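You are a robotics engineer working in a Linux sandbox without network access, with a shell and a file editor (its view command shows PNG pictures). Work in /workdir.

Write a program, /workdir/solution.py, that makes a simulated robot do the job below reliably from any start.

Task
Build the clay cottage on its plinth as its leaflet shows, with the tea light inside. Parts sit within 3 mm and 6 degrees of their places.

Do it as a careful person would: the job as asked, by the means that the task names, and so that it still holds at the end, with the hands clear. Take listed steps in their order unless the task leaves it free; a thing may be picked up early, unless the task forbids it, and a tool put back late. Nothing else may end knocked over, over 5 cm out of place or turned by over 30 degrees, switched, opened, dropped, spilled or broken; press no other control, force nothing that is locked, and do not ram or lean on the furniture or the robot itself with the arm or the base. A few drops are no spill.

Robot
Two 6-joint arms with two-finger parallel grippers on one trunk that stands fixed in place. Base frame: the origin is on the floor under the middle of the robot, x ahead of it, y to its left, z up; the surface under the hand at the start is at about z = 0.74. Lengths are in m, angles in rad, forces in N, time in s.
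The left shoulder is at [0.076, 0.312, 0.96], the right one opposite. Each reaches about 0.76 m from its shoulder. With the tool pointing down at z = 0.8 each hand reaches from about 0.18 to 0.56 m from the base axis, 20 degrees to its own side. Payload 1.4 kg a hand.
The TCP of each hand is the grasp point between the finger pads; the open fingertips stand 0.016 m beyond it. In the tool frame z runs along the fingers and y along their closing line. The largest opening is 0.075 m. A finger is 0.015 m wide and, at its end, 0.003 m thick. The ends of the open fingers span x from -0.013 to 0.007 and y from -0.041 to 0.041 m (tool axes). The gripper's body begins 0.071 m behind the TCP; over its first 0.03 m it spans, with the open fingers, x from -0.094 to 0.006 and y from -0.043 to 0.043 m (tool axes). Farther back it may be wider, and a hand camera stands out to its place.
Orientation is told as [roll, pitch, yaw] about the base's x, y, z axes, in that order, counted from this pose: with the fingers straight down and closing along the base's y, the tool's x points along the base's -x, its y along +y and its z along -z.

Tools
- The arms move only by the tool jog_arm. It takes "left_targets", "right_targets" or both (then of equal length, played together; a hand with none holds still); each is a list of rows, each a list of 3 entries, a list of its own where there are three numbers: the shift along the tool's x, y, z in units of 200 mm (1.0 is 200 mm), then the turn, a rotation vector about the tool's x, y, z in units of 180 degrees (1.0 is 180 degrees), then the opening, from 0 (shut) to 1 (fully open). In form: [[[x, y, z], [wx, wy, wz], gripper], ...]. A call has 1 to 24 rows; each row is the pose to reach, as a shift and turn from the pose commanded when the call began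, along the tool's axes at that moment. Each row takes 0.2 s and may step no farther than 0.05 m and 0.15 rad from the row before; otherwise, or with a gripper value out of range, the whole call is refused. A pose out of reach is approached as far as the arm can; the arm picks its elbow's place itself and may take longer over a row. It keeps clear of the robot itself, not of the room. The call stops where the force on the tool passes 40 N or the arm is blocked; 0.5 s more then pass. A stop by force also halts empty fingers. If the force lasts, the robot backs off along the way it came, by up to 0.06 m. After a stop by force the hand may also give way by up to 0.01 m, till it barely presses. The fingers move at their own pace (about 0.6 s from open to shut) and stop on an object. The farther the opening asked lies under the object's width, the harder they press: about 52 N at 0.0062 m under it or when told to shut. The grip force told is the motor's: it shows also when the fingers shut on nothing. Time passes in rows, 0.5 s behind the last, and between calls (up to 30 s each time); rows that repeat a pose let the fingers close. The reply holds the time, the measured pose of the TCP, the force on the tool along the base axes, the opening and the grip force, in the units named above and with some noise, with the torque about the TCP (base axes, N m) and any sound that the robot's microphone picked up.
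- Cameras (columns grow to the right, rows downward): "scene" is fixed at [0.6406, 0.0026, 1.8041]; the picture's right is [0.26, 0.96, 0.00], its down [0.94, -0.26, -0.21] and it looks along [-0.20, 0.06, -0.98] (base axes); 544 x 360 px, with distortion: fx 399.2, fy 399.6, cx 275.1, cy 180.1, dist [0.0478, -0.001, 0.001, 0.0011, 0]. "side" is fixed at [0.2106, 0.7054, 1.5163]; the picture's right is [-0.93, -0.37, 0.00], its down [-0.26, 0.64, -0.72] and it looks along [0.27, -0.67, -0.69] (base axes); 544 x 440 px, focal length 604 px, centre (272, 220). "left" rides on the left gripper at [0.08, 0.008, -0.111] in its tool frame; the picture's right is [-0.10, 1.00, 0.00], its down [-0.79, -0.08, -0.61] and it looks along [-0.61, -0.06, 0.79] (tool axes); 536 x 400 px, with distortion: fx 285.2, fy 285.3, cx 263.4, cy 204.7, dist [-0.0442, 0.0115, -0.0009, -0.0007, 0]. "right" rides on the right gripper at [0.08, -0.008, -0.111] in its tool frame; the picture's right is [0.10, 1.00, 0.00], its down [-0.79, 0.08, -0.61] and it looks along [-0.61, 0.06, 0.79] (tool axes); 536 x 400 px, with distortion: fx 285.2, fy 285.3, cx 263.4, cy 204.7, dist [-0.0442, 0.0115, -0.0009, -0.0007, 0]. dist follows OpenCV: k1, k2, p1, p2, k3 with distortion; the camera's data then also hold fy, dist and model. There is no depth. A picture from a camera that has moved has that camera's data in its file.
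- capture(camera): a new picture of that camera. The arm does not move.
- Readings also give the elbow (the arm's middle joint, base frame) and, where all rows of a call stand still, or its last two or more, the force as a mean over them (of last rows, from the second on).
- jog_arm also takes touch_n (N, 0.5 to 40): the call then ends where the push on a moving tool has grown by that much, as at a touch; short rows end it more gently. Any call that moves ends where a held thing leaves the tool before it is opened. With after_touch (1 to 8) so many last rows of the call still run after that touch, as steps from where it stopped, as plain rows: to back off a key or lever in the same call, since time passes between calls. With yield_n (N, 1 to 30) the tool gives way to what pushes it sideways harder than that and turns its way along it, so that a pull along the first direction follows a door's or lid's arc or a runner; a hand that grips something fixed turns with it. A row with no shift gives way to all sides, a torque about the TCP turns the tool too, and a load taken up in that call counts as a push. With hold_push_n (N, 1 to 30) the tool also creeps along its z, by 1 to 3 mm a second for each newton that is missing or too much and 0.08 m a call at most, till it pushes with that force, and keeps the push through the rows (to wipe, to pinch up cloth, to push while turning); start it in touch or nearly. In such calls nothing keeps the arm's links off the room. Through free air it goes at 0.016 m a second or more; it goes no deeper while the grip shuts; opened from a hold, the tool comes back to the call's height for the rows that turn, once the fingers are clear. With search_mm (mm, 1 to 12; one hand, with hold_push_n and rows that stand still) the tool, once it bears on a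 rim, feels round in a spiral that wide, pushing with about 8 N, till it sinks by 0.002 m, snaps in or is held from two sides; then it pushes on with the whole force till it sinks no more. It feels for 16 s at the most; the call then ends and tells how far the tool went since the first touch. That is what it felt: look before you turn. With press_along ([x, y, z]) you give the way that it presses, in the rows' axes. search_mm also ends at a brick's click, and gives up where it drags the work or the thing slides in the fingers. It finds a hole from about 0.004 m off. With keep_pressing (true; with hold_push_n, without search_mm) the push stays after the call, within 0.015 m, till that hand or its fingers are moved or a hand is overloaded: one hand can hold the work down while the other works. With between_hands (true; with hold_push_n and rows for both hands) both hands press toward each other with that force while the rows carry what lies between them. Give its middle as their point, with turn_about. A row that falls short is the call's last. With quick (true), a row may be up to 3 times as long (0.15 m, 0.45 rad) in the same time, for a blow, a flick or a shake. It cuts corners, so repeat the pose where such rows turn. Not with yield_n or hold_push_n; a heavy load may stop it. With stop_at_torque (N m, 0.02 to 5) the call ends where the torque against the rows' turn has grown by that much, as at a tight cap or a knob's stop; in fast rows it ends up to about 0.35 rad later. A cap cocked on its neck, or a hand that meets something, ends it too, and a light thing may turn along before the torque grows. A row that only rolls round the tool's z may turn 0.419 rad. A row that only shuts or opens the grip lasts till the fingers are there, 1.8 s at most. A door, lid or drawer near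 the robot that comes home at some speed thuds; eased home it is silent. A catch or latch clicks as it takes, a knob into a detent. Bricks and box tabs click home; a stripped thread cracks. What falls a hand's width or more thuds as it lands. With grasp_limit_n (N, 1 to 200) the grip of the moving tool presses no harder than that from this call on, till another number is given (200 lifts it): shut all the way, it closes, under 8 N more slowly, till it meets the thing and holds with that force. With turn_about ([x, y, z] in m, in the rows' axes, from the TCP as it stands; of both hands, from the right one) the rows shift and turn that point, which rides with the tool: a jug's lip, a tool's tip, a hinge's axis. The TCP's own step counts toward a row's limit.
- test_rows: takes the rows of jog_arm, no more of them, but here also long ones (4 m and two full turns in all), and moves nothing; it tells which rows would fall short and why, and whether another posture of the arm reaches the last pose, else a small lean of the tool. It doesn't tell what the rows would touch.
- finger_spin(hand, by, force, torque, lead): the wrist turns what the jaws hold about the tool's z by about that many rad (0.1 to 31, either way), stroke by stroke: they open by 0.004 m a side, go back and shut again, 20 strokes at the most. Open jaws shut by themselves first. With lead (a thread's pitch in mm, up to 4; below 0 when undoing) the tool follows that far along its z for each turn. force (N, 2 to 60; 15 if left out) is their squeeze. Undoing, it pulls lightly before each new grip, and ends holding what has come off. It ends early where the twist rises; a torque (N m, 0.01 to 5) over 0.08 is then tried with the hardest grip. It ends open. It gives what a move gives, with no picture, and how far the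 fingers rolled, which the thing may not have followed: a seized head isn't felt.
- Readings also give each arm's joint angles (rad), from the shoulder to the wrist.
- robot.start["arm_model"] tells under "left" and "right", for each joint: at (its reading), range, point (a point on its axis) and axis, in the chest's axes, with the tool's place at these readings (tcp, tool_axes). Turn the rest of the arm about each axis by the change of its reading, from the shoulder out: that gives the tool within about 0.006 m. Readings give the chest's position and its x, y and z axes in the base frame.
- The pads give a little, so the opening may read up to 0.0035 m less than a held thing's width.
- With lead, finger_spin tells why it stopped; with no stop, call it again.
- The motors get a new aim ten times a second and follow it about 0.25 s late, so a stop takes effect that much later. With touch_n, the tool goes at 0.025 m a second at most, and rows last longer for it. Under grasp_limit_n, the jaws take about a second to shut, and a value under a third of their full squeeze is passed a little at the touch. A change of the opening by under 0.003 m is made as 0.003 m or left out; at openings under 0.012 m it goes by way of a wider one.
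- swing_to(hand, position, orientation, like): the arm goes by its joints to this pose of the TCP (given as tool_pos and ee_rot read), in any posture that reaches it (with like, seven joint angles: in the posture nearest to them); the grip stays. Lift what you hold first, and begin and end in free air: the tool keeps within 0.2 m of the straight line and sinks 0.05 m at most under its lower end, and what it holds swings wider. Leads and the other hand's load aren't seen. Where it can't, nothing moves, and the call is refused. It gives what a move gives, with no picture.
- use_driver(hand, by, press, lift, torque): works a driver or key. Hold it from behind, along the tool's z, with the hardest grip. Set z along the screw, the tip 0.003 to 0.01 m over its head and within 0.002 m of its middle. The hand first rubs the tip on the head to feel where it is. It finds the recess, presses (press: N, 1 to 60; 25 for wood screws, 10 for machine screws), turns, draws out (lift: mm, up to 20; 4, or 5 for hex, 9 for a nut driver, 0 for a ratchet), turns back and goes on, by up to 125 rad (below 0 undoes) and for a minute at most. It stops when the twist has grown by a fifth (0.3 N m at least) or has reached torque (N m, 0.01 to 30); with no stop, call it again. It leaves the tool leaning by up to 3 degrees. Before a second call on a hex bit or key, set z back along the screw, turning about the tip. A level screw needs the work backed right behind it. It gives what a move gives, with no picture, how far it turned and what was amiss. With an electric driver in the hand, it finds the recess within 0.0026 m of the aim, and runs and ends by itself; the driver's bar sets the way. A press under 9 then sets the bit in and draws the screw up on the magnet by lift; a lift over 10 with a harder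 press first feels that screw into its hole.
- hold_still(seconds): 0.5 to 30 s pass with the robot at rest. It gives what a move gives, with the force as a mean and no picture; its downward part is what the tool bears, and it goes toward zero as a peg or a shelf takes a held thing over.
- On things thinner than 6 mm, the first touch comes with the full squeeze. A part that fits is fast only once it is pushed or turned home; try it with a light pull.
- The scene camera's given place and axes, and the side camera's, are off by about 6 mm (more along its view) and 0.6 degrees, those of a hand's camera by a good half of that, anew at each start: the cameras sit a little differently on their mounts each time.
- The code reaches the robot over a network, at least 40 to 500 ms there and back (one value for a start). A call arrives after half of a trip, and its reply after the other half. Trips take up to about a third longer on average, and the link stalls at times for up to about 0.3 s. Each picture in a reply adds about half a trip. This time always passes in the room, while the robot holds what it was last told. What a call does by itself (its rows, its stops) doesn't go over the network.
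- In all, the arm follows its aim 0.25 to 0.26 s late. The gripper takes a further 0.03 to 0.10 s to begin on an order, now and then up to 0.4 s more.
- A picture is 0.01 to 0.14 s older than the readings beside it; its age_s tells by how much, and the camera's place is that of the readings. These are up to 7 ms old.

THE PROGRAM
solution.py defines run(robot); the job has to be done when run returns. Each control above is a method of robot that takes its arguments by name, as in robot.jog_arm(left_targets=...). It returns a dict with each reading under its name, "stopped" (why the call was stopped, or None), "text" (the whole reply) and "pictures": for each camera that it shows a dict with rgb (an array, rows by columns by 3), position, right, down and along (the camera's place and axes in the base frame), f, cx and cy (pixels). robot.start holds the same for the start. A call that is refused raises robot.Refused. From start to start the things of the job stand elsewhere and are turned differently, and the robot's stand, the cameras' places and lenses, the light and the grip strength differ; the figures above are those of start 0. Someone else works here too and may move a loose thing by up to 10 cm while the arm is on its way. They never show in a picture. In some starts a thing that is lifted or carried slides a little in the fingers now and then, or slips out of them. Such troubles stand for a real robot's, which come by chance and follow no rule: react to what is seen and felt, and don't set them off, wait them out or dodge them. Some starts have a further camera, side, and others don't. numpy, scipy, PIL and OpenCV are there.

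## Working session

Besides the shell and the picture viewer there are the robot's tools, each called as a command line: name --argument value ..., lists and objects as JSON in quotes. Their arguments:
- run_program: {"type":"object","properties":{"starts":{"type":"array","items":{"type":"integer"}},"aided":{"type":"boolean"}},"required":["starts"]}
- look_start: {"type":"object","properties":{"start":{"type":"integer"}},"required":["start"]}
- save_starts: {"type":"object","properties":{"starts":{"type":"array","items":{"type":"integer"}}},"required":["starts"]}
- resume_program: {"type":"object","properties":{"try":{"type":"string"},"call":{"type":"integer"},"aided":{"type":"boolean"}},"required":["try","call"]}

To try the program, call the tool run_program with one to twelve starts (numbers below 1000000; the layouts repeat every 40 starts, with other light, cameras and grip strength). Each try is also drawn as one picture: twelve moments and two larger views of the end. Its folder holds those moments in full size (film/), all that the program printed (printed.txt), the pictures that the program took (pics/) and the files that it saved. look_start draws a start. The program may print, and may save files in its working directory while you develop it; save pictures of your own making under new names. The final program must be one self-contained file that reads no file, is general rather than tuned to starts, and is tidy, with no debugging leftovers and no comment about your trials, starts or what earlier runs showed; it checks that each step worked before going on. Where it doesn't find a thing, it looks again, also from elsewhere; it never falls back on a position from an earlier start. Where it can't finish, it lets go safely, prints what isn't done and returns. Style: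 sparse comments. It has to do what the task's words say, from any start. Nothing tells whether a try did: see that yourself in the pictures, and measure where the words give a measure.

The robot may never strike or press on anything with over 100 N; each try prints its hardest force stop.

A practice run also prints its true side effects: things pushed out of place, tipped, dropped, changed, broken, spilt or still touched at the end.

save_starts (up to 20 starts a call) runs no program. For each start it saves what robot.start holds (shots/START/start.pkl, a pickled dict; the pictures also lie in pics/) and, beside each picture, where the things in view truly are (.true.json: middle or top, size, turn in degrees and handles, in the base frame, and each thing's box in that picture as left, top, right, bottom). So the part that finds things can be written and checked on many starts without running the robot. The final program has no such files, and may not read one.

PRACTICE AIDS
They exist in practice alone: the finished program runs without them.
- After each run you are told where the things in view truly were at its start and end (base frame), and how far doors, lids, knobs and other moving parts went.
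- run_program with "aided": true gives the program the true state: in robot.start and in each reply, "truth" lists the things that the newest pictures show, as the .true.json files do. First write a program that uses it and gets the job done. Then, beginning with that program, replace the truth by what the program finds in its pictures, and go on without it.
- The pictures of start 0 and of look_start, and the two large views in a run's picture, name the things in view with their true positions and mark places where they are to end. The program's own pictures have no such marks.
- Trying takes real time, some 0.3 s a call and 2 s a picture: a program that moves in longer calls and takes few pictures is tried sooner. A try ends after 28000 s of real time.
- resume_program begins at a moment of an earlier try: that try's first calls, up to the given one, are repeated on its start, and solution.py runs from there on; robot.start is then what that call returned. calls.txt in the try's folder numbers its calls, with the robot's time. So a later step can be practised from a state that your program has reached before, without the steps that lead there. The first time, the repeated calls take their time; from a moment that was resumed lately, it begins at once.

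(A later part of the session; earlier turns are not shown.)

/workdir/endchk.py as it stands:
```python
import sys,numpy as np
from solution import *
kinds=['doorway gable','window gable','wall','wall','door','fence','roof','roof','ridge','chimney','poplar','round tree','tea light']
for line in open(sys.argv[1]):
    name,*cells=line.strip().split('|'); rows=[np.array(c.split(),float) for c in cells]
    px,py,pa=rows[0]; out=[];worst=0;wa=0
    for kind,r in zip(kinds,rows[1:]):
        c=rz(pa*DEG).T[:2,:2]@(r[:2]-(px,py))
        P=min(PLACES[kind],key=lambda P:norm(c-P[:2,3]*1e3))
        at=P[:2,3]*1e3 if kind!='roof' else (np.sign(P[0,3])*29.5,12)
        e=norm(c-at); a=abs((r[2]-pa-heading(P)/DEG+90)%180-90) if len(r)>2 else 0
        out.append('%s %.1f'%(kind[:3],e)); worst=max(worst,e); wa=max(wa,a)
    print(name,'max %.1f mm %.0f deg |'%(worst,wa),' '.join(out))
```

View /workdir/runs/046_start1024/film.png

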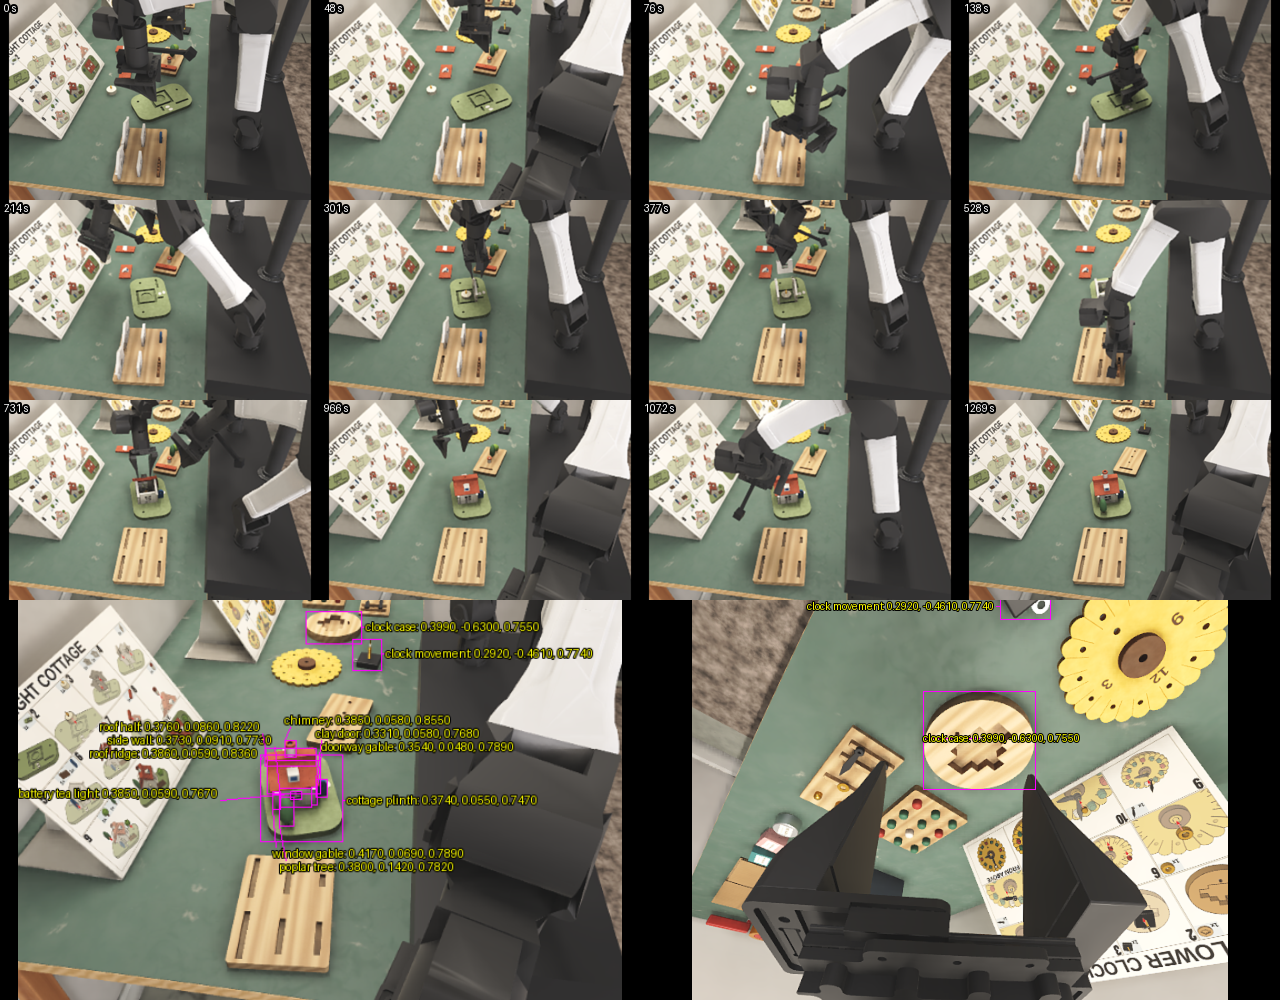

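run_program --starts '[163211,174412,185613,196814,208015,219216,230417,241618,252819,264020,275221,286422]'

```text
start 163211: the program ran to its end; ended at 1412 s after 760 calls; force stops 0; side effects: none; picture: runs/047_start163211/film.png
truly, at the start (base frame, m): cottage plinth middle [0.441, 0.059, 0.747], turned -89.0 degrees; doorway gable middle [0.451, 0.363, 0.789], turned -82.0 degrees; window gable middle [0.465, 0.259, 0.789], turned -82.0 degrees; side wall middle [0.396, 0.355, 0.773], turned -82.0 degrees; side wall middle [0.41, 0.252, 0.773], turned -82.0 degrees; clay door middle [0.356, 0.244, 0.768], turned -82.0 degrees; clay fence middle [0.342, 0.347, 0.763], turned -82.0 degrees; roof half middle [0.272, -0.134, 0.752], turned -85.0 degrees; roof half middle [0.617, -0.174, 0.752], turned -126.0 degrees; roof ridge middle [0.411, -0.13, 0.756], turned -85.0 degrees; chimney middle [0.415, -0.177, 0.763], turned -85.0 degrees; poplar tree middle [0.419, -0.222, 0.78], turned -85.0 degrees; round tree middle [0.423, -0.267, 0.766], turned -85.0 degrees; battery tea light middle [0.277, 0.201, 0.758], turned 151.0 degrees; clock movement middle [0.342, -0.461, 0.774], turned -98.0 degrees; slotted board middle [0.403, 0.303, 0.747], turned -82.0 degrees
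truly, at the end (base frame, m): cottage plinth middle [0.369, 0.027, 0.747], turned -63.0 degrees; doorway gable middle [0.351, 0.017, 0.789], turned 117.0 degrees; window gable middle [0.409, 0.047, 0.789], turned 117.0 degrees; side wall middle [0.365, 0.063, 0.773], turned -153.0 degrees; side wall middle [0.395, 0.002, 0.773], turned 27.0 degrees; clay door middle [0.327, 0.023, 0.768], turned 27.0 degrees; clay fence middle [0.365, -0.049, 0.763], turned -62.0 degrees; roof half middle [0.394, 0.006, 0.822], turned -63.0 degrees; roof half middle [0.367, 0.058, 0.822], turned 117.0 degrees; roof ridge middle [0.379, 0.032, 0.836], turned -63.0 degrees; chimney middle [0.379, 0.032, 0.855], turned 178.0 degrees; poplar tree middle [0.363, 0.113, 0.782], turned -63.0 degrees; round tree middle [0.43, -0.032, 0.768], turned 97.0 degrees; battery tea light middle [0.38, 0.032, 0.767], turned 169.0 degrees; clock movement middle [0.342, -0.461, 0.774], turned -98.0 degrees; clock case middle [0.449, -0.63, 0.755], turned -90.0 degrees
The cottage is built.

start 174412: the program ran to its end; ended at 1276 s after 771 calls; force stops 0; side effects: none; picture: runs/047_start174412/film.png
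truly, at the start (base frame, m): cottage plinth middle [0.52, 0.016, 0.747], turned -158.0 degrees; doorway gable middle [0.586, 0.31, 0.789], turned -90.0 degrees; window gable middle [0.586, 0.206, 0.789], turned -90.0 degrees; side wall middle [0.531, 0.31, 0.773], turned -90.0 degrees; side wall middle [0.531, 0.206, 0.773], turned -90.0 degrees; clay door middle [0.476, 0.207, 0.768], turned -90.0 degrees; clay fence middle [0.476, 0.311, 0.763], turned -90.0 degrees; roof half middle [0.585, -0.173, 0.752], turned 113.0 degrees; roof half middle [0.527, -0.299, 0.752], turned -151.0 degrees; roof ridge middle [0.403, -0.156, 0.756], turned -103.0 degrees; chimney middle [0.392, -0.202, 0.763], turned -103.0 degrees; poplar tree middle [0.383, -0.246, 0.78], turned -103.0 degrees; round tree middle [0.373, -0.29, 0.766], turned -103.0 degrees; battery tea light middle [0.302, 0.087, 0.758], turned -131.0 degrees; peg board middle [0.388, -0.221, 0.747], turned -103.0 degrees; slotted board middle [0.531, 0.258, 0.747], turned -90.0 degrees
truly, at the end (base frame, m): cottage plinth middle [0.447, 0.016, 0.747], turned 169.0 degrees; doorway gable middle [0.451, 0.037, 0.789], turned -11.0 degrees; window gable middle [0.438, -0.028, 0.789], turned -11.0 degrees; side wall middle [0.411, 0.011, 0.773], turned 79.0 degrees; side wall middle [0.478, -0.001, 0.773], turned -101.0 degrees; clay door middle [0.47, 0.052, 0.768], turned -101.0 degrees; clay fence middle [0.389, 0.067, 0.763], turned -11.0 degrees; roof half middle [0.473, 0.0, 0.822], turned -11.0 degrees; roof half middle [0.416, 0.011, 0.822], turned 169.0 degrees; roof ridge middle [0.445, 0.007, 0.836], turned -11.0 degrees; chimney middle [0.445, 0.007, 0.855], turned -171.0 degrees; poplar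 tree middle [0.519, -0.032, 0.782], turned -71.0 degrees; round tree middle [0.363, 0.006, 0.768], turned 149.0 degrees; battery tea light middle [0.444, 0.005, 0.767], turned -82.0 degrees; clock movement middle [0.392, -0.511, 0.774], turned -98.0 degrees; clock case middle [0.499, -0.68, 0.755], turned -90.0 degrees
The cottage is built.

start 185613: the program ran to its end; ended at 1371 s after 802 calls; force stops 0; side effects: none; picture: runs/047_start185613/film.png
truly, at the start (base frame, m): cottage plinth middle [0.556, -0.026, 0.747], turned -175.0 degrees; doorway gable middle [0.542, 0.233, 0.789], turned -103.0 degrees; window gable middle [0.518, 0.131, 0.789], turned -103.0 degrees; side wall middle [0.488, 0.245, 0.773], turned -103.0 degrees; side wall middle [0.465, 0.144, 0.773], turned -103.0 degrees; clay door middle [0.411, 0.156, 0.768], turned -103.0 degrees; clay fence middle [0.434, 0.257, 0.763], turned -103.0 degrees; roof half middle [0.385, -0.038, 0.752], turned -31.0 degrees; roof half middle [0.61, -0.287, 0.752], turned -14.0 degrees; roof ridge middle [0.448, -0.176, 0.756], turned -112.0 degrees; chimney middle [0.431, -0.219, 0.763], turned -112.0 degrees; poplar tree middle [0.414, -0.261, 0.78], turned -112.0 degrees; round tree middle [0.397, -0.303, 0.766], turned -112.0 degrees; battery tea light middle [0.341, 0.124, 0.758], turned 175.0 degrees; slotted board middle [0.476, 0.194, 0.747], turned -103.0 degrees; peg board middle [0.423, -0.238, 0.747], turned -112.0 degrees
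truly, at the end (base frame, m): cottage plinth middle [0.433, -0.021, 0.747], turned 158.0 degrees; doorway gable middle [0.441, -0.002, 0.789], turned -22.0 degrees; window gable middle [0.415, -0.063, 0.789], turned 158.0 degrees; side wall middle [0.459, -0.046, 0.773], turned 67.0 degrees; side wall middle [0.397, -0.019, 0.773], turned -113.0 degrees; clay door middle [0.463, 0.009, 0.768], turned -112.0 degrees; clay fence middle [0.387, 0.039, 0.763], turned 157.0 degrees; roof half middle [0.401, -0.021, 0.822], turned 157.0 degrees; roof half middle [0.455, -0.044, 0.822], turned -23.0 degrees; roof ridge middle [0.429, -0.032, 0.836], turned -23.0 degrees; chimney middle [0.429, -0.032, 0.855], turned -102.0 degrees; poplar tree middle [0.494, -0.083, 0.782], turned 138.0 degrees; round tree middle [0.349, -0.015, 0.768], turned 118.0 degrees; battery tea light middle [0.428, -0.032, 0.767], turned -7.0 degrees; clock movement middle [0.442, -0.561, 0.774], turned -98.0 degrees; sunflower dial middle [0.589, -0.515, 0.749], turned -80.0 degrees
The cottage is built.

start 196814: the program ran to its end; ended at 1385 s after 776 calls; force stops 0; side effects: none; picture: runs/047_start196814/film.png
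truly, at the start (base frame, m): cottage plinth middle [0.322, 0.024, 0.747], turned -94.0 degrees; doorway gable middle [0.504, 0.317, 0.789], turned -91.0 degrees; window gable middle [0.502, 0.212, 0.789], turned -91.0 degrees; side wall middle [0.449, 0.318, 0.773], turned -91.0 degrees; side wall middle [0.447, 0.214, 0.773], turned -91.0 degrees; clay door middle [0.392, 0.215, 0.768], turned -91.0 degrees; clay fence middle [0.394, 0.319, 0.763], turned -91.0 degrees; roof half middle [0.485, 0.067, 0.752], turned -84.0 degrees; roof half middle [0.536, -0.141, 0.752], turned -77.0 degrees; roof ridge middle [0.36, -0.176, 0.756], turned -71.0 degrees; chimney middle [0.376, -0.22, 0.763], turned -71.0 degrees; poplar tree middle [0.39, -0.263, 0.78], turned -71.0 degrees; round tree middle [0.405, -0.305, 0.766], turned -71.0 degrees; battery tea light middle [0.319, 0.256, 0.758], turned 146.0 degrees; peg board middle [0.382, -0.239, 0.747], turned -71.0 degrees; slotted board middle [0.448, 0.266, 0.747], turned -91.0 degrees
truly, at the end (base frame, m): cottage plinth middle [0.363, -0.003, 0.747], turned -64.0 degrees; doorway gable middle [0.345, -0.013, 0.789], turned 116.0 degrees; window gable middle [0.404, 0.016, 0.789], turned -64.0 degrees; side wall middle [0.39, -0.028, 0.773], turned -154.0 degrees; side wall middle [0.359, 0.032, 0.773], turned 26.0 degrees; clay door middle [0.321, -0.006, 0.768], turned -154.0 degrees; clay fence middle [0.359, -0.08, 0.763], turned -64.0 degrees; roof half middle [0.388, -0.025, 0.822], turned -64.0 degrees; roof half middle [0.362, 0.028, 0.822], turned 116.0 degrees; roof ridge middle [0.374, 0.002, 0.836], turned -64.0 degrees; chimney middle [0.374, 0.002, 0.855], turned -144.0 degrees; poplar tree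 middle [0.359, 0.083, 0.782], turned -44.0 degrees; round tree middle [0.424, -0.064, 0.768], turned -144.0 degrees; battery tea light middle [0.374, 0.002, 0.767], turned 103.0 degrees; clock movement middle [0.342, -0.511, 0.774], turned -98.0 degrees; clock case middle [0.449, -0.68, 0.755], turned -90.0 degrees
The cottage is built.

start 208015: the program ran to its end; ended at 1507 s after 797 calls; force stops 0; side effects: none; picture: runs/047_start208015/film.png
truly, at the start (base frame, m): cottage plinth middle [0.549, -0.03, 0.747], turned -90.0 degrees; doorway gable middle [0.564, 0.268, 0.789], turned -86.0 degrees; window gable middle [0.571, 0.163, 0.789], turned -86.0 degrees; side wall middle [0.509, 0.264, 0.773], turned -86.0 degrees; side wall middle [0.516, 0.16, 0.773], turned -86.0 degrees; clay door middle [0.461, 0.157, 0.768], turned -86.0 degrees; clay fence middle [0.455, 0.26, 0.763], turned -86.0 degrees; roof half middle [0.688, -0.2, 0.752], turned 85.0 degrees; roof half middle [0.631, -0.327, 0.752], turned -58.0 degrees; roof ridge middle [0.472, -0.187, 0.756], turned -88.0 degrees; chimney middle [0.473, -0.234, 0.763], turned -88.0 degrees; poplar tree middle [0.475, -0.279, 0.78], turned -88.0 degrees; round tree middle [0.476, -0.323, 0.766], turned -88.0 degrees; battery tea light middle [0.673, -0.055, 0.758], turned 96.0 degrees; clock movement middle [0.442, -0.561, 0.774], turned -98.0 degrees; peg board middle [0.474, -0.254, 0.747], turned -88.0 degrees
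truly, at the end (base frame, m): cottage plinth middle [0.402, -0.003, 0.747], turned -60.0 degrees; doorway gable middle [0.384, -0.014, 0.789], turned -60.0 degrees; window gable middle [0.442, 0.019, 0.789], turned -60.0 degrees; side wall middle [0.395, 0.032, 0.773], turned 30.0 degrees; side wall middle [0.43, -0.027, 0.773], turned 30.0 degrees; clay door middle [0.36, -0.009, 0.768], turned 30.0 degrees; clay fence middle [0.403, -0.079, 0.763], turned -60.0 degrees; roof half middle [0.398, 0.028, 0.822], turned 120.0 degrees; roof half middle [0.428, -0.023, 0.822], turned -60.0 degrees; roof ridge middle [0.414, 0.002, 0.836], turned -60.0 degrees; chimney middle [0.413, 0.002, 0.855], turned -160.0 degrees; poplar tree middle [0.392, 0.083, 0.782], turned -40.0 degrees; round tree middle [0.466, -0.06, 0.768], turned -40.0 degrees; battery tea light middle [0.413, 0.002, 0.767], turned 94.0 degrees; clock movement middle [0.442, -0.561, 0.774], turned -98.0 degrees; sunflower dial middle [0.589, -0.515, 0.749], turned -80.0 degrees
Trying again: the plinth is not where it was.
Trying again: the roof slipped out of the fingers.
The cottage is built.

start 219216: the program ran to its end; ended at 1506 s after 705 calls; force stops 0; side effects: none; picture: runs/047_start219216/film.png
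truly, at the start (base frame, m): cottage plinth middle [0.426, 0.066, 0.747], turned -103.0 degrees; doorway gable middle [0.558, 0.378, 0.789], turned -92.0 degrees; window gable middle [0.553, 0.273, 0.789], turned -92.0 degrees; side wall middle [0.503, 0.38, 0.773], turned -92.0 degrees; side wall middle [0.498, 0.276, 0.773], turned -92.0 degrees; clay door middle [0.443, 0.278, 0.768], turned -92.0 degrees; clay fence middle [0.448, 0.382, 0.763], turned -92.0 degrees; roof half middle [0.579, -0.039, 0.752], turned 162.0 degrees; roof half middle [0.511, -0.242, 0.752], turned -111.0 degrees; roof ridge middle [0.353, -0.125, 0.756], turned -81.0 degrees; chimney middle [0.36, -0.171, 0.763], turned -81.0 degrees; poplar tree middle [0.367, -0.216, 0.78], turned -81.0 degrees; round tree middle [0.374, -0.26, 0.766], turned -81.0 degrees; battery tea light middle [0.561, 0.128, 0.758], turned -36.0 degrees; clock movement middle [0.392, -0.461, 0.774], turned -98.0 degrees; peg board middle [0.363, -0.191, 0.747], turned -81.0 degrees
truly, at the end (base frame, m): cottage plinth middle [0.389, 0.042, 0.747], turned -69.0 degrees; doorway gable middle [0.37, 0.033, 0.789], turned 111.0 degrees; window gable middle [0.431, 0.057, 0.789], turned -69.0 degrees; side wall middle [0.413, 0.014, 0.773], turned -158.0 degrees; side wall middle [0.387, 0.076, 0.773], turned 22.0 degrees; clay door middle [0.347, 0.042, 0.768], turned 22.0 degrees; clay fence middle [0.378, -0.035, 0.763], turned -68.0 degrees; roof half middle [0.389, 0.072, 0.822], turned 111.0 degrees; roof half middle [0.412, 0.018, 0.822], turned -69.0 degrees; roof ridge middle [0.401, 0.045, 0.836], turned -69.0 degrees; chimney middle [0.401, 0.046, 0.855], turned -129.0 degrees; poplar tree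 middle [0.392, 0.128, 0.782], turned -88.0 degrees; round tree middle [0.443, -0.024, 0.768], turned -48.0 degrees; battery tea light middle [0.401, 0.045, 0.767], turned -43.0 degrees; clock movement middle [0.392, -0.461, 0.774], turned -98.0 degrees; clock case middle [0.499, -0.63, 0.755], turned -90.0 degrees
The cottage is built.

start 230417: the program ran to its end; ended at 1692 s after 870 calls; force stops 0; side effects: none; picture: runs/047_start230417/film.png
truly, at the start (base frame, m): cottage plinth middle [0.512, 0.016, 0.747], turned -23.0 degrees; doorway gable middle [0.585, 0.317, 0.789], turned -84.0 degrees; window gable middle [0.595, 0.213, 0.789], turned -84.0 degrees; side wall middle [0.531, 0.311, 0.773], turned -84.0 degrees; side wall middle [0.541, 0.207, 0.773], turned -84.0 degrees; clay door middle [0.486, 0.202, 0.768], turned -84.0 degrees; clay fence middle [0.476, 0.306, 0.763], turned -84.0 degrees; roof half middle [0.553, -0.153, 0.752], turned -87.0 degrees; roof half middle [0.544, -0.266, 0.752], turned 59.0 degrees; roof ridge middle [0.425, -0.154, 0.756], turned -99.0 degrees; chimney middle [0.417, -0.2, 0.763], turned -99.0 degrees; poplar tree middle [0.41, -0.245, 0.78], turned -99.0 degrees; round tree middle [0.403, -0.289, 0.766], turned -99.0 degrees; battery tea light middle [0.292, -0.038, 0.758], turned 104.0 degrees; slotted board middle [0.536, 0.259, 0.747], turned -84.0 degrees; clock movement middle [0.392, -0.511, 0.774], turned -98.0 degrees
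truly, at the end (base frame, m): cottage plinth middle [0.392, 0.01, 0.747], turned -50.0 degrees; doorway gable middle [0.377, -0.005, 0.789], turned -50.0 degrees; window gable middle [0.427, 0.038, 0.789], turned -50.0 degrees; side wall middle [0.424, -0.009, 0.773], turned 41.0 degrees; side wall middle [0.38, 0.042, 0.773], turned 40.0 degrees; clay door middle [0.352, -0.004, 0.768], turned -139.0 degrees; clay fence middle [0.407, -0.066, 0.763], turned -49.0 degrees; roof half middle [0.384, 0.04, 0.822], turned 130.0 degrees; roof half middle [0.423, -0.004, 0.822], turned -50.0 degrees; roof ridge middle [0.403, 0.018, 0.836], turned -49.0 degrees; chimney middle [0.403, 0.018, 0.855], turned 171.0 degrees; poplar tree middle [0.367, 0.092, 0.782], turned 130.0 degrees; round tree middle [0.465, -0.034, 0.768], turned -49.0 degrees; battery tea light middle [0.402, 0.017, 0.767], turned 74.0 degrees; clock movement middle [0.392, -0.511, 0.774], turned -98.0 degrees; clock case middle [0.499, -0.68, 0.755], turned -90.0 degrees
The cottage is built.

start 241618: the program ran to its end; ended at 1654 s after 965 calls; force stops 0; side effects: none; picture: runs/047_start241618/film.png
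truly, at the start (base frame, m): cottage plinth middle [0.516, -0.038, 0.747], turned -87.0 degrees; doorway gable middle [0.628, 0.255, 0.789], turned -98.0 degrees; window gable middle [0.614, 0.151, 0.789], turned -98.0 degrees; side wall middle [0.574, 0.262, 0.773], turned -98.0 degrees; side wall middle [0.56, 0.159, 0.773], turned -98.0 degrees; clay door middle [0.505, 0.166, 0.768], turned -98.0 degrees; clay fence middle [0.519, 0.27, 0.763], turned -98.0 degrees; roof half middle [0.33, -0.021, 0.752], turned 16.0 degrees; roof half middle [0.65, -0.226, 0.752], turned 84.0 degrees; roof ridge middle [0.38, -0.226, 0.756], turned -100.0 degrees; chimney middle [0.372, -0.273, 0.763], turned -100.0 degrees; poplar tree middle [0.364, -0.317, 0.78], turned -100.0 degrees; round tree middle [0.357, -0.361, 0.766], turned -100.0 degrees; battery tea light middle [0.306, 0.116, 0.758], turned 72.0 degrees; peg board middle [0.368, -0.292, 0.747], turned -100.0 degrees; slotted board middle [0.567, 0.211, 0.747], turned -98.0 degrees
truly, at the end (base frame, m): cottage plinth middle [0.413, -0.014, 0.747], turned -67.0 degrees; doorway gable middle [0.394, -0.022, 0.789], turned 113.0 degrees; window gable middle [0.455, 0.004, 0.789], turned -67.0 degrees; side wall middle [0.439, -0.04, 0.773], turned -157.0 degrees; side wall middle [0.411, 0.021, 0.773], turned 23.0 degrees; clay door middle [0.371, -0.014, 0.768], turned 23.0 degrees; clay fence middle [0.405, -0.09, 0.763], turned 113.0 degrees; roof half middle [0.413, 0.018, 0.822], turned 113.0 degrees; roof half middle [0.437, -0.036, 0.822], turned -67.0 degrees; roof ridge middle [0.426, -0.008, 0.836], turned -67.0 degrees; chimney middle [0.425, -0.008, 0.855], turned 173.0 degrees; poplar tree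 middle [0.413, 0.072, 0.782], turned 56.0 degrees; round tree middle [0.47, -0.077, 0.768], turned -66.0 degrees; battery tea light middle [0.425, -0.01, 0.767], turned 106.0 degrees; clock movement middle [0.392, -0.561, 0.774], turned -98.0 degrees; peg board middle [0.368, -0.292, 0.747], turned -100.0 degrees
The cottage is built.

start 252819: the program ran to its end; ended at 1328 s after 774 calls; force stops 0; side effects: none; picture: runs/047_start252819/film.png
truly, at the start (base frame, m): cottage plinth middle [0.575, 0.023, 0.747], turned -175.0 degrees; doorway gable middle [0.563, 0.281, 0.789], turned -90.0 degrees; window gable middle [0.563, 0.176, 0.789], turned -90.0 degrees; side wall middle [0.508, 0.281, 0.773], turned -90.0 degrees; side wall middle [0.508, 0.177, 0.773], turned -90.0 degrees; clay door middle [0.453, 0.177, 0.768], turned -90.0 degrees; clay fence middle [0.453, 0.281, 0.763], turned -90.0 degrees; roof half middle [0.734, -0.277, 0.752], turned 15.0 degrees; roof half middle [0.633, -0.224, 0.752], turned -68.0 degrees; roof ridge middle [0.488, -0.142, 0.756], turned -93.0 degrees; chimney middle [0.485, -0.189, 0.763], turned -93.0 degrees; poplar tree middle [0.482, -0.234, 0.78], turned -93.0 degrees; round tree middle [0.48, -0.279, 0.766], turned -93.0 degrees; battery tea light middle [0.359, 0.138, 0.758], turned 146.0 degrees; clock movement middle [0.442, -0.511, 0.774], turned -98.0 degrees; sunflower dial middle [0.589, -0.465, 0.749], turned -80.0 degrees
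truly, at the end (base frame, m): cottage plinth middle [0.412, 0.019, 0.747], turned 170.0 degrees; doorway gable middle [0.415, 0.04, 0.789], turned 170.0 degrees; window gable middle [0.403, -0.025, 0.789], turned -10.0 degrees; side wall middle [0.442, 0.001, 0.773], turned 79.0 degrees; side wall middle [0.376, 0.014, 0.773], turned -101.0 degrees; clay door middle [0.435, 0.055, 0.768], turned -100.0 degrees; clay fence middle [0.354, 0.068, 0.763], turned -10.0 degrees; roof half middle [0.438, 0.002, 0.822], turned -10.0 degrees; roof half middle [0.381, 0.014, 0.822], turned 170.0 degrees; roof ridge middle [0.408, 0.006, 0.836], turned -10.0 degrees; chimney middle [0.408, 0.006, 0.855], turned -111.0 degrees; poplar tree middle [0.483, -0.028, 0.782], turned -90.0 degrees; round tree middle [0.328, 0.007, 0.768], turned 150.0 degrees; battery tea light middle [0.409, 0.008, 0.767], turned 155.0 degrees; clock movement middle [0.442, -0.511, 0.774], turned -98.0 degrees; clock case middle [0.549, -0.68, 0.755], turned -90.0 degrees
The cottage is built.

start 264020: the program ran to its end; ended at 1565 s after 752 calls; force stops 0; side effects: none; picture: runs/047_start264020/film.png
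truly, at the start (base frame, m): cottage plinth middle [0.454, -0.076, 0.747], turned -25.0 degrees; doorway gable middle [0.527, 0.23, 0.789], turned -91.0 degrees; window gable middle [0.526, 0.126, 0.789], turned -91.0 degrees; side wall middle [0.472, 0.23, 0.773], turned -91.0 degrees; side wall middle [0.471, 0.126, 0.773], turned -91.0 degrees; clay door middle [0.416, 0.127, 0.768], turned -91.0 degrees; clay fence middle [0.417, 0.231, 0.763], turned -91.0 degrees; roof half middle [0.58, -0.242, 0.752], turned -111.0 degrees; roof half middle [0.618, -0.336, 0.752], turned 71.0 degrees; roof ridge middle [0.445, -0.267, 0.756], turned -88.0 degrees; chimney middle [0.447, -0.314, 0.763], turned -88.0 degrees; poplar tree middle [0.448, -0.359, 0.78], turned -88.0 degrees; round tree middle [0.45, -0.404, 0.766], turned -88.0 degrees; battery tea light middle [0.646, 0.08, 0.758], turned -82.0 degrees; peg board middle [0.447, -0.334, 0.747], turned -88.0 degrees; slotted board middle [0.472, 0.178, 0.747], turned -91.0 degrees
truly, at the end (base frame, m): cottage plinth middle [0.394, -0.054, 0.747], turned -64.0 degrees; doorway gable middle [0.375, -0.064, 0.789], turned -64.0 degrees; window gable middle [0.435, -0.035, 0.789], turned -64.0 degrees; side wall middle [0.419, -0.081, 0.773], turned 26.0 degrees; side wall middle [0.39, -0.019, 0.773], turned 26.0 degrees; clay door middle [0.352, -0.058, 0.768], turned -154.0 degrees; clay fence middle [0.389, -0.131, 0.763], turned -64.0 degrees; roof half middle [0.418, -0.076, 0.822], turned -64.0 degrees; roof half middle [0.392, -0.023, 0.822], turned 116.0 degrees; roof ridge middle [0.405, -0.05, 0.836], turned -64.0 degrees; chimney middle [0.405, -0.05, 0.855], turned -44.0 degrees; poplar tree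 middle [0.39, 0.032, 0.782], turned -64.0 degrees; round tree middle [0.454, -0.115, 0.768], turned -24.0 degrees; battery tea light middle [0.405, -0.05, 0.767], turned -105.0 degrees; clock movement middle [0.392, -0.611, 0.774], turned -98.0 degrees; peg board middle [0.447, -0.334, 0.747], turned -88.0 degrees
Trying again: the roof slipped out of the fingers.
The cottage is built.

start 275221: the program ran to its end; ended at 1308 s after 757 calls; force stops 0; side effects: none; picture: runs/047_start275221/film.png
truly, at the start (base frame, m): cottage plinth middle [0.486, 0.017, 0.747], turned 166.0 degrees; doorway gable middle [0.647, 0.28, 0.789], turned -96.0 degrees; window gable middle [0.635, 0.176, 0.789], turned -97.0 degrees; side wall middle [0.592, 0.286, 0.773], turned -96.0 degrees; side wall middle [0.58, 0.182, 0.773], turned -96.0 degrees; clay door middle [0.526, 0.189, 0.768], turned -96.0 degrees; clay fence middle [0.537, 0.292, 0.763], turned -96.0 degrees; roof half middle [0.614, -0.14, 0.752], turned -98.0 degrees; roof half middle [0.6, -0.289, 0.752], turned -63.0 degrees; roof ridge middle [0.462, -0.133, 0.756], turned -97.0 degrees; chimney middle [0.456, -0.179, 0.763], turned -97.0 degrees; poplar tree middle [0.45, -0.224, 0.78], turned -97.0 degrees; round tree middle [0.444, -0.269, 0.766], turned -97.0 degrees; battery tea light middle [0.444, 0.269, 0.758], turned -60.0 degrees; clock movement middle [0.442, -0.511, 0.774], turned -98.0 degrees; slotted board middle [0.586, 0.234, 0.747], turned -96.0 degrees
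truly, at the end (base frame, m): cottage plinth middle [0.433, 0.018, 0.747], turned 152.0 degrees; doorway gable middle [0.443, 0.036, 0.789], turned 152.0 degrees; window gable middle [0.412, -0.022, 0.789], turned -28.0 degrees; side wall middle [0.397, 0.022, 0.773], turned 62.0 degrees; side wall middle [0.457, -0.008, 0.773], turned -118.0 degrees; clay door middle [0.466, 0.045, 0.768], turned 62.0 degrees; clay fence middle [0.392, 0.082, 0.763], turned 152.0 degrees; roof half middle [0.454, -0.006, 0.822], turned -28.0 degrees; roof half middle [0.402, 0.022, 0.822], turned 152.0 degrees; roof ridge middle [0.427, 0.007, 0.836], turned -27.0 degrees; chimney middle [0.427, 0.008, 0.855], turned 173.0 degrees; poplar tree middle [0.488, -0.049, 0.782], turned 153.0 degrees; round tree middle [0.35, 0.031, 0.768], turned 133.0 degrees; battery tea light middle [0.428, 0.007, 0.767], turned -87.0 degrees; clock movement middle [0.442, -0.511, 0.774], turned -98.0 degrees; clock case middle [0.549, -0.68, 0.755], turned -90.0 degrees
The cottage is built.

start 286422: the program ran to its end; ended at 1291 s after 728 calls; force stops 0; side effects: none; picture: runs/047_start286422/film.png
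truly, at the start (base frame, m): cottage plinth middle [0.46, 0.011, 0.747], turned -96.0 degrees; doorway gable middle [0.517, 0.315, 0.789], turned -96.0 degrees; window gable middle [0.507, 0.211, 0.789], turned -96.0 degrees; side wall middle [0.463, 0.321, 0.773], turned -96.0 degrees; side wall middle [0.452, 0.217, 0.773], turned -96.0 degrees; clay door middle [0.397, 0.223, 0.768], turned -96.0 degrees; clay fence middle [0.408, 0.326, 0.763], turned -96.0 degrees; roof half middle [0.57, -0.177, 0.752], turned -113.0 degrees; roof half middle [0.615, -0.291, 0.752], turned -158.0 degrees; roof ridge middle [0.374, -0.148, 0.756], turned -90.0 degrees; chimney middle [0.374, -0.195, 0.763], turned -90.0 degrees; poplar tree middle [0.374, -0.24, 0.78], turned -90.0 degrees; round tree middle [0.374, -0.285, 0.766], turned -90.0 degrees; battery tea light middle [0.267, -0.051, 0.758], turned 14.0 degrees; peg board middle [0.374, -0.215, 0.747], turned -90.0 degrees; slotted board middle [0.457, 0.269, 0.747], turned -96.0 degrees
truly, at the end (base frame, m): cottage plinth middle [0.46, 0.011, 0.747], turned -95.0 degrees; doorway gable middle [0.439, 0.013, 0.789], turned 85.0 degrees; window gable middle [0.505, 0.006, 0.789], turned -95.0 degrees; side wall middle [0.475, 0.043, 0.773], turned 175.0 degrees; side wall middle [0.468, -0.025, 0.773], turned -5.0 degrees; clay door middle [0.422, 0.03, 0.768], turned 175.0 degrees; clay fence middle [0.416, -0.051, 0.763], turned 85.0 degrees; roof half middle [0.47, -0.02, 0.822], turned -96.0 degrees; roof half middle [0.475, 0.038, 0.822], turned 84.0 degrees; roof ridge middle [0.471, 0.009, 0.836], turned -96.0 degrees; chimney middle [0.471, 0.009, 0.855], turned -176.0 degrees; poplar tree middle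 [0.501, 0.087, 0.782], turned -155.0 degrees; round tree middle [0.479, -0.072, 0.768], turned -75.0 degrees; clock movement middle [0.342, -0.511, 0.774], turned -98.0 degrees; clock case middle [0.449, -0.68, 0.755], turned -90.0 degrees; sunflower dial middle [0.489, -0.465, 0.749], turned -80.0 degrees
The cottage is built.
```

```bash
cd /workdir; cat > e47.txt <<'E'
163211|369 27 -63|351 17 117|409 47 117|365 63 -153|395 2 27|327 23 27|365 -49 -62|394 6 -63|367 58 117|379 32 -63|379 32|363 113|430 -32|380 32
174412|447 16 169|451 37 -11|438 -28 -11|411 11 79|478 -1 -101|470 52 -101|389 67 -11|473 0 -11|416 11 169|445 7 -11|445 7|519 -32|363 6|444 5
185613|433 -21 158|441 -2 -22|415 -63 158|459 -46 67|397 -19 -113|463 9 -112|387 39 157|401 -21 157|455 -44 -23|429 -32 -23|429 -32|494 -83|349 -15|428 -32
196814|363 -3 -64|345 -13 116|404 16 -64|390 -28 -154|359 32 26|321 -6 -154|359 -80 -64|388 -25 -64|362 28 116|374 2 -64|374 2|359 83|424 -64|374 2
208015|402 -3 -60|384 -14 -60|442 19 -60|395 32 30|430 -27 30|360 -9 30|403 -79 -60|398 28 120|428 -23 -60|414 2 -60|413 2|392 83|466 -60|413 2
219216|389 42 -69|370 33 111|431 57 -69|413 14 -158|387 76 22|347 42 22|378 -35 -68|389 72 111|412 18 -69|401 45 -69|401 46|392 128|443 -24|401 45
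230417|392 10 -50|377 -5 -50|427 38 -50|424 -9 41|380 42 40|352 -4 -139|407 -66 -49|384 40 130|423 -4 -50|403 18 -49|403 18|367 92|465 -34|402 17
241618|413 -14 -67|394 -22 113|455 4 -67|439 -40 -157|411 21 23|371 -14 23|405 -90 113|413 18 113|437 -36 -67|426 -8 -67|425 -8|413 72|470 -77|425 -10
252819|412 19 170|415 40 170|403 -25 -10|442 1 79|376 14 -101|435 55 -100|354 68 -10|438 2 -10|381 14 170|408 6 -10|408 6|483 -28|328 7|409 8
264020|394 -54 -64|375 -64 -64|435 -35 -64|419 -81 26|390 -19 26|352 -58 -154|389 -131 -64|418 -76 -64|392 -23 116|405 -50 -64|405 -50|390 32|454 -115|405 -50
275221|433 18 152|443 36 152|412 -22 -28|397 22 62|457 -8 -118|466 45 62|392 82 152|454 -6 -28|402 22 152|427 7 -27|427 8|488 -49|350 31|428 7
286422|460 11 -95|439 13 85|505 6 -95|475 43 175|468 -25 -5|422 30 175|416 -51 85|470 -20 -96|475 38 84|471 9 -96|471 9|501 87|479 -72
E
python3 endchk.py e47.txt
```

```text
163211 max 1.0 mm 1 deg | doo 0.7 win 0.4 wal 0.8 wal 0.2 doo 1.0 fen 0.1 roo 0.9 roo 1.0 rid 0.8 chi 0.8 pop 0.7 rou 0.6 tea 0.5
174412 max 2.8 mm 0 deg | doo 0.8 win 0.5 wal 0.4 wal 1.3 doo 0.8 fen 1.2 roo 1.6 roo 1.2 rid 2.8 chi 2.8 pop 0.6 rou 1.3 tea 1.1
185613 max 1.5 mm 1 deg | doo 0.3 win 1.4 wal 1.5 wal 0.4 doo 0.5 fen 1.0 roo 0.2 roo 1.2 rid 0.5 chi 0.5 pop 0.7 rou 1.1 tea 0.5
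196814 max 1.9 mm 0 deg | doo 1.1 win 1.1 wal 1.3 wal 0.8 doo 0.9 fen 1.6 roo 1.5 roo 1.4 rid 0.3 chi 0.3 pop 1.0 rou 1.9 tea 0.3
208015 max 1.9 mm 0 deg | doo 0.7 win 1.4 wal 0.6 wal 0.8 doo 0.7 fen 0.9 roo 0.7 roo 1.0 rid 1.9 chi 1.2 pop 0.6 rou 1.4 tea 1.2
219216 max 2.3 mm 1 deg | doo 1.6 win 1.0 wal 0.8 wal 2.3 doo 1.5 fen 1.9 roo 1.9 roo 1.4 rid 1.5 chi 0.9 pop 0.9 rou 1.0 tea 1.5
230417 max 3.0 mm 1 deg | doo 1.9 win 1.1 wal 1.2 wal 1.9 doo 1.5 fen 2.0 roo 1.8 roo 3.0 rid 1.8 chi 1.8 pop 1.2 rou 0.9 tea 1.1
241618 max 2.4 mm 0 deg | doo 0.1 win 1.1 wal 1.8 wal 1.0 doo 0.8 fen 1.3 roo 0.5 roo 1.5 rid 2.4 chi 1.6 pop 0.9 rou 0.9 tea 1.2
252819 max 2.3 mm 1 deg | doo 0.9 win 1.3 wal 1.4 wal 1.0 doo 0.1 fen 0.4 roo 1.0 roo 1.7 rid 2.3 chi 2.3 pop 1.9 rou 0.9 tea 1.2
264020 max 1.8 mm 0 deg | doo 1.1 win 1.1 wal 1.8 wal 0.8 doo 1.7 fen 1.0 roo 0.8 roo 0.8 rid 1.3 chi 1.3 pop 1.0 rou 1.1 tea 1.3
275221 max 1.4 mm 1 deg | doo 0.4 win 0.6 wal 1.4 wal 0.7 doo 0.2 fen 0.8 roo 0.7 roo 1.0 rid 0.5 chi 0.7 pop 0.7 rou 0.8 tea 0.8
286422 max 1.5 mm 1 deg | doo 0.5 win 1.3 wal 0.8 wal 1.5 doo 0.9 fen 0.6 roo 0.8 roo 1.4 rid 1.3 chi 1.3 pop 0.7 rou 1.3
```

View /workdir/runs/047_start286422/film.png

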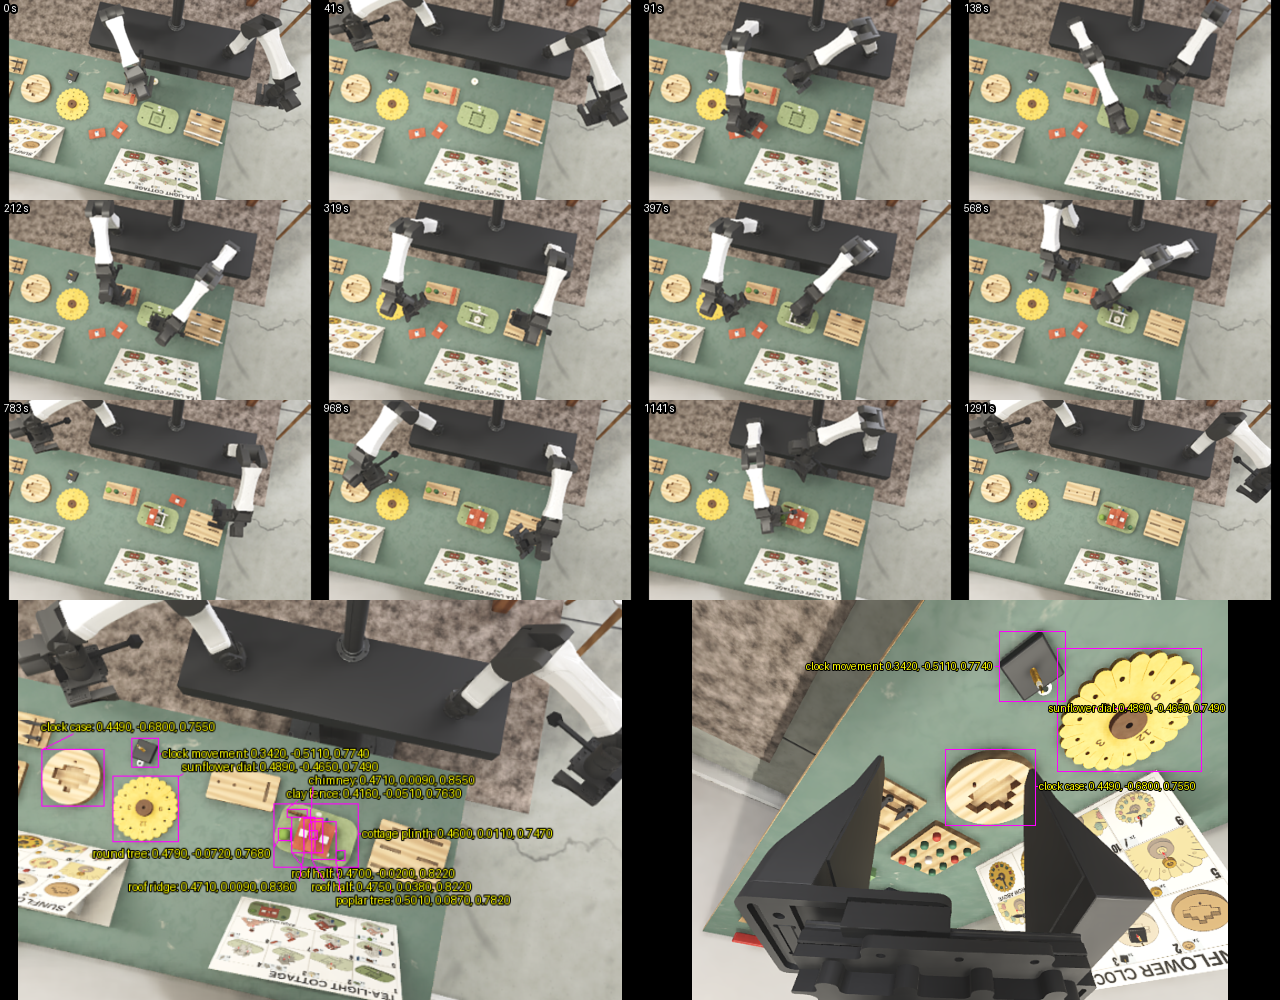

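```bash
cd /workdir; cat dev_live.py | head -70; cat errs.py | head -30
```

```text
import pickle,time,traceback
np.set_printoptions(precision=1,suppress=True,linewidth=250)
_F=[None];_S=[];_N=[3];_T=[0];_TR=[None];_J=[None]
def say(*a):
    if _F[0] is None: _F[0]=open('log.txt','w')
    print('%4.0f'%_T[0],*a,file=_F[0],flush=True)
def mmdeg(T): return '[%s]'%' '.join('%.1f'%v for v in log(T)*[1e3,1e3,1e3,57.3,57.3,57.3])
SHORT={'slotted board':'SB','peg board':'PB','plinth':'PL','tea light':'tea','doorway gable':'gD','window gable':'gW','wall 1':'w1','wall 2':'w2','roof 1':'r1','roof 2':'r2','round tree':'rnd','chimney':'chi','poplar':'pop','fence':'fen','ridge':'rid'}
def sn(b): return SHORT.get(b.name,b.name)
def near_place(w,p):
    pl=[w.plinth.T@a@S for a in PLACES[p.kind] for S in symmetry(p.kind)]
    E=min((inv(T)@p.T for T in pl),key=lambda E:norm(log(E)*[30,30,10,1,1,1]))
    return E
class _R:
    def __init__(s,r): s.r=r;s.start=r.start;s.Refused=r.Refused
    def capture(s,**k):
        r=s.r.capture(**k);_N[0]+=1;_TR[0]=r.get('truth');return r
    def __getattr__(s,n):
        def f(**k):
            try: r=getattr(s.r,n)(**k)
            except s.Refused as e: say('REFUSED',str(e)[:200]);raise
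            _T[0]=r.get('t',_T[0]);s.last=r
            if r.get('stopped') or any(x in r['text'] for x in('reach','left the','slip','sound','heard','thud','click','crack')): say('TEXT',r.get('stopped'),[l for l in r['text'].splitlines() if not l.startswith(('left_','right_','chest','t:'))])
            return r
        return f
def _state(w):
    nm=lambda o:None if o is None else o.name if isinstance(o,Frame) else 'tool%d'%o.s
    return dict(P=np.float32(w.filter.P),frames={o.name+str(k):(nm(o.parent),o.local) for k,o in enumerate(w.filter.owners) if isinstance(o,Frame)},
      tools=[{k:v for k,v in vars(h.tool).items() if k!='filter'} for h in w.hands],hands=[(h.opening,nm(h.held),np.median(h.camera.cloths,0) if h.camera.cloths else None) for h in w.hands],top=w.top)
_look=World.look
def look(w,hand=None,focus=()):
    st=_state(w);t0=time.process_time();before={b:(b.parent,b.local) for b in w.things.values() if b.known};v=_look(w,hand,focus)
    _S.append(dict(n=_N[0],side=hand.side if hand else 'scene',before=st,after={k:x for k,x in _state(w).items() if k!='P'},truth=_TR[0],focus=[getattr(b,'name',None) for b in focus]))
    j=_J[0];focus=[b for b in v.found if b is j.focus or b is j.focus.parent or b is w.plinth or (not v.found[b].good and v.found[b].edges>=100)]
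    out=['%s:%d/%.2f/%.2f'%(sn(b),v.found[b].edges,v.found[b].fit,v.found[b].fill) for b in focus]
    for b,(par,loc) in before.items():
        d=log(inv(loc)@b.local)
        if norm(d[:3])>0.0015 or norm(d[3:])>0.035: out.append('MOVED %s%s'%(sn(b),mmdeg(inv(loc)@b.local)))
    p=j.focus;e=''
    if p.known and p.name in PARTS and w.plinth.known and norm(near_place(w,p)[:3,3])<0.1: e='at'+mmdeg(near_place(w,p))
    elif p.known and j.plan and not j.plan.hand.held and hand is j.plan.hand: e='to'+mmdeg(inv(p.T@j.plan.take)@hand.T)
    f='lag%s'%(difference(hand.read_pose(),hand.order)[:3]*1e3) if j.plan and hand is j.plan.hand else ''
    say('  #%d'%_N[0],hand.side[0].upper() if hand else 'S',e,f,*out)
    return v
World.look=look
def _wrap(name,before=None,after=None):
    g=getattr(Job,name)
    def h(j,*a,**k):
        if before: before(j,*a)
        try: r=g(j,*a,**k)
        except Trouble as t:
            if not hasattr(t,'said'): t.said=1;say('TROUBLE in',name,t)
            raise
        if after: after(j,r,*a)
        return r
    setattr(Job,name,h)
def _pit(T): return round(np.arcsin(-T[2,0])*57.3)
def _grasp(j,p,plan,*a):
    j.focus,j.plan=p,plan;say('GRASP',p.name,plan.hand.side,'cost %.1f pitch %d'%(plan.cost,_pit(p.T@plan.take)),(p.T[:3,3]*1e3).round(),'take',(plan.take[:3,3]*1e3).round())
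def _loc(j,t): j.focus,j.plan=t,None;say('LOCATE',t.name,t.known)
_wrap('grasp',_grasp,lambda j,r,p,plan,*a:say('  gripped %.1f of %.1f'%(plan.hand.opening*1e3,plan.width*1e3)))
_wrap('locate',_loc,lambda j,r,t:say('  found',t.name,(t.T[:3,3]*1e3).round(),round(heading(t.T)*57.3)))
_wrap('place',lambda j,p,plan:(setattr(j,'focus',p),setattr(j,'plan',plan),say('PLACE',p.name,'in hand',mmdeg(plan.take@p.local),'pitch',_pit(plan.base.T@plan.leave@plan.take))),lambda j,r,p,plan:say('DONE',p.name,mmdeg(near_place(j.world,p)),j.seated(p)))
_wrap('slide',lambda j,t,by:say('SLIDE',t.name,(t.T[:2,3]*1e3).round(),round(heading(t.T)*57.3),'by',(by[:2]*1e3).round(),round(by[5]*57.3)))
_wrap('fetch',lambda j,p:(setattr(j,'focus',p),say('FETCH',p.name,(p.T[:3,3]*1e3).round())))
_wrap('nudge',lambda j,p:(setattr(j,'focus',p),say('NUDGE',p.name,(p.T[:3,3]*1e3).round(),round(heading(p.T)*57.3))))
_wrap('station',lambda j,p,plan:(setattr(j,'focus',p),setattr(j,'plan',None)))
_wrap('rest_plan',lambda j,p,*a:say('REST',p.name))
# errs.py RUNS : looks after which a part's believed centre (rel. plinth) is off the truth, or was moved much
exec(open('/workdir/replay.py').read())
np.set_printoptions(precision=1,suppress=True,linewidth=200)
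TN={'wall':'side wall','door':'clay door','fence':'clay fence','roof':'roof half','ridge':'roof ridge','poplar':'poplar tree','tea light':'battery tea light'}
def poses(st):
    fr={k.rstrip('0123456789') if not k.startswith(('wall','roof')) else k[:6]:v for k,v in st['frames'].items()}
    def T(n):
        if n is None: return np.eye(4)
        if n.startswith('tool'): return st['tools'][n=='tool-1']['T']
        p,l=fr[n];P=T(p);return None if l is None or P is None else P@l
    return fr,T
def err(st,name,truth,pl):
    fr,T=poses(st);P,B=T(name),T('plinth');kind=name.rstrip(' 12')
    t=[x for x in truth if x['name']==TN.get(kind,kind)]
    if P is None or B is None or not t: return None
    V=MODELS[kind].verts;c=app(P,(V.min(0)+V.max(0))/2);t=min(t,key=lambda x:norm(x['centre']-c))
    return P[:3,:3].T@B[:3,:3]@(B[:3,:3].T@(c-app(B,(0,0,-0.007)))-rz(pl['yaw']*DEG).T@(np.array(t['centre'])-pl['centre']))*1e3
if __name__=='__main__':
  for d in sorted(sum([glob.glob('/workdir/runs/'+a+'*') for a in sys.argv[1:]],[])):
    S=pickle.load(open(d+'/log.pkl','rb'));pl=None
    for e in S:
        pl=next((x for x in e['truth'] or [] if x['name']=='cottage plinth'),pl)
        for h in e['after']['hands']:
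            if h[1] and pl:
                a,b=poses(e['before'])[0][h[1]][1],poses(e['after'])[0][h[1]][1];m=log(inv(a)@b)*[1e3,1e3,1e3,57,57,57]
                if norm(m[:3])>2.6 or norm(m[3:])>3: print(d[-11:],e['n'],h[1],'own' if poses(e['after'])[0][h[1]][0]=='tool%d'%SIGN[e['side']] else 'other',m,'err',err(e['before'],h[1],e['truth'],pl),err(e['after'],h[1],e['truth'],pl))
```

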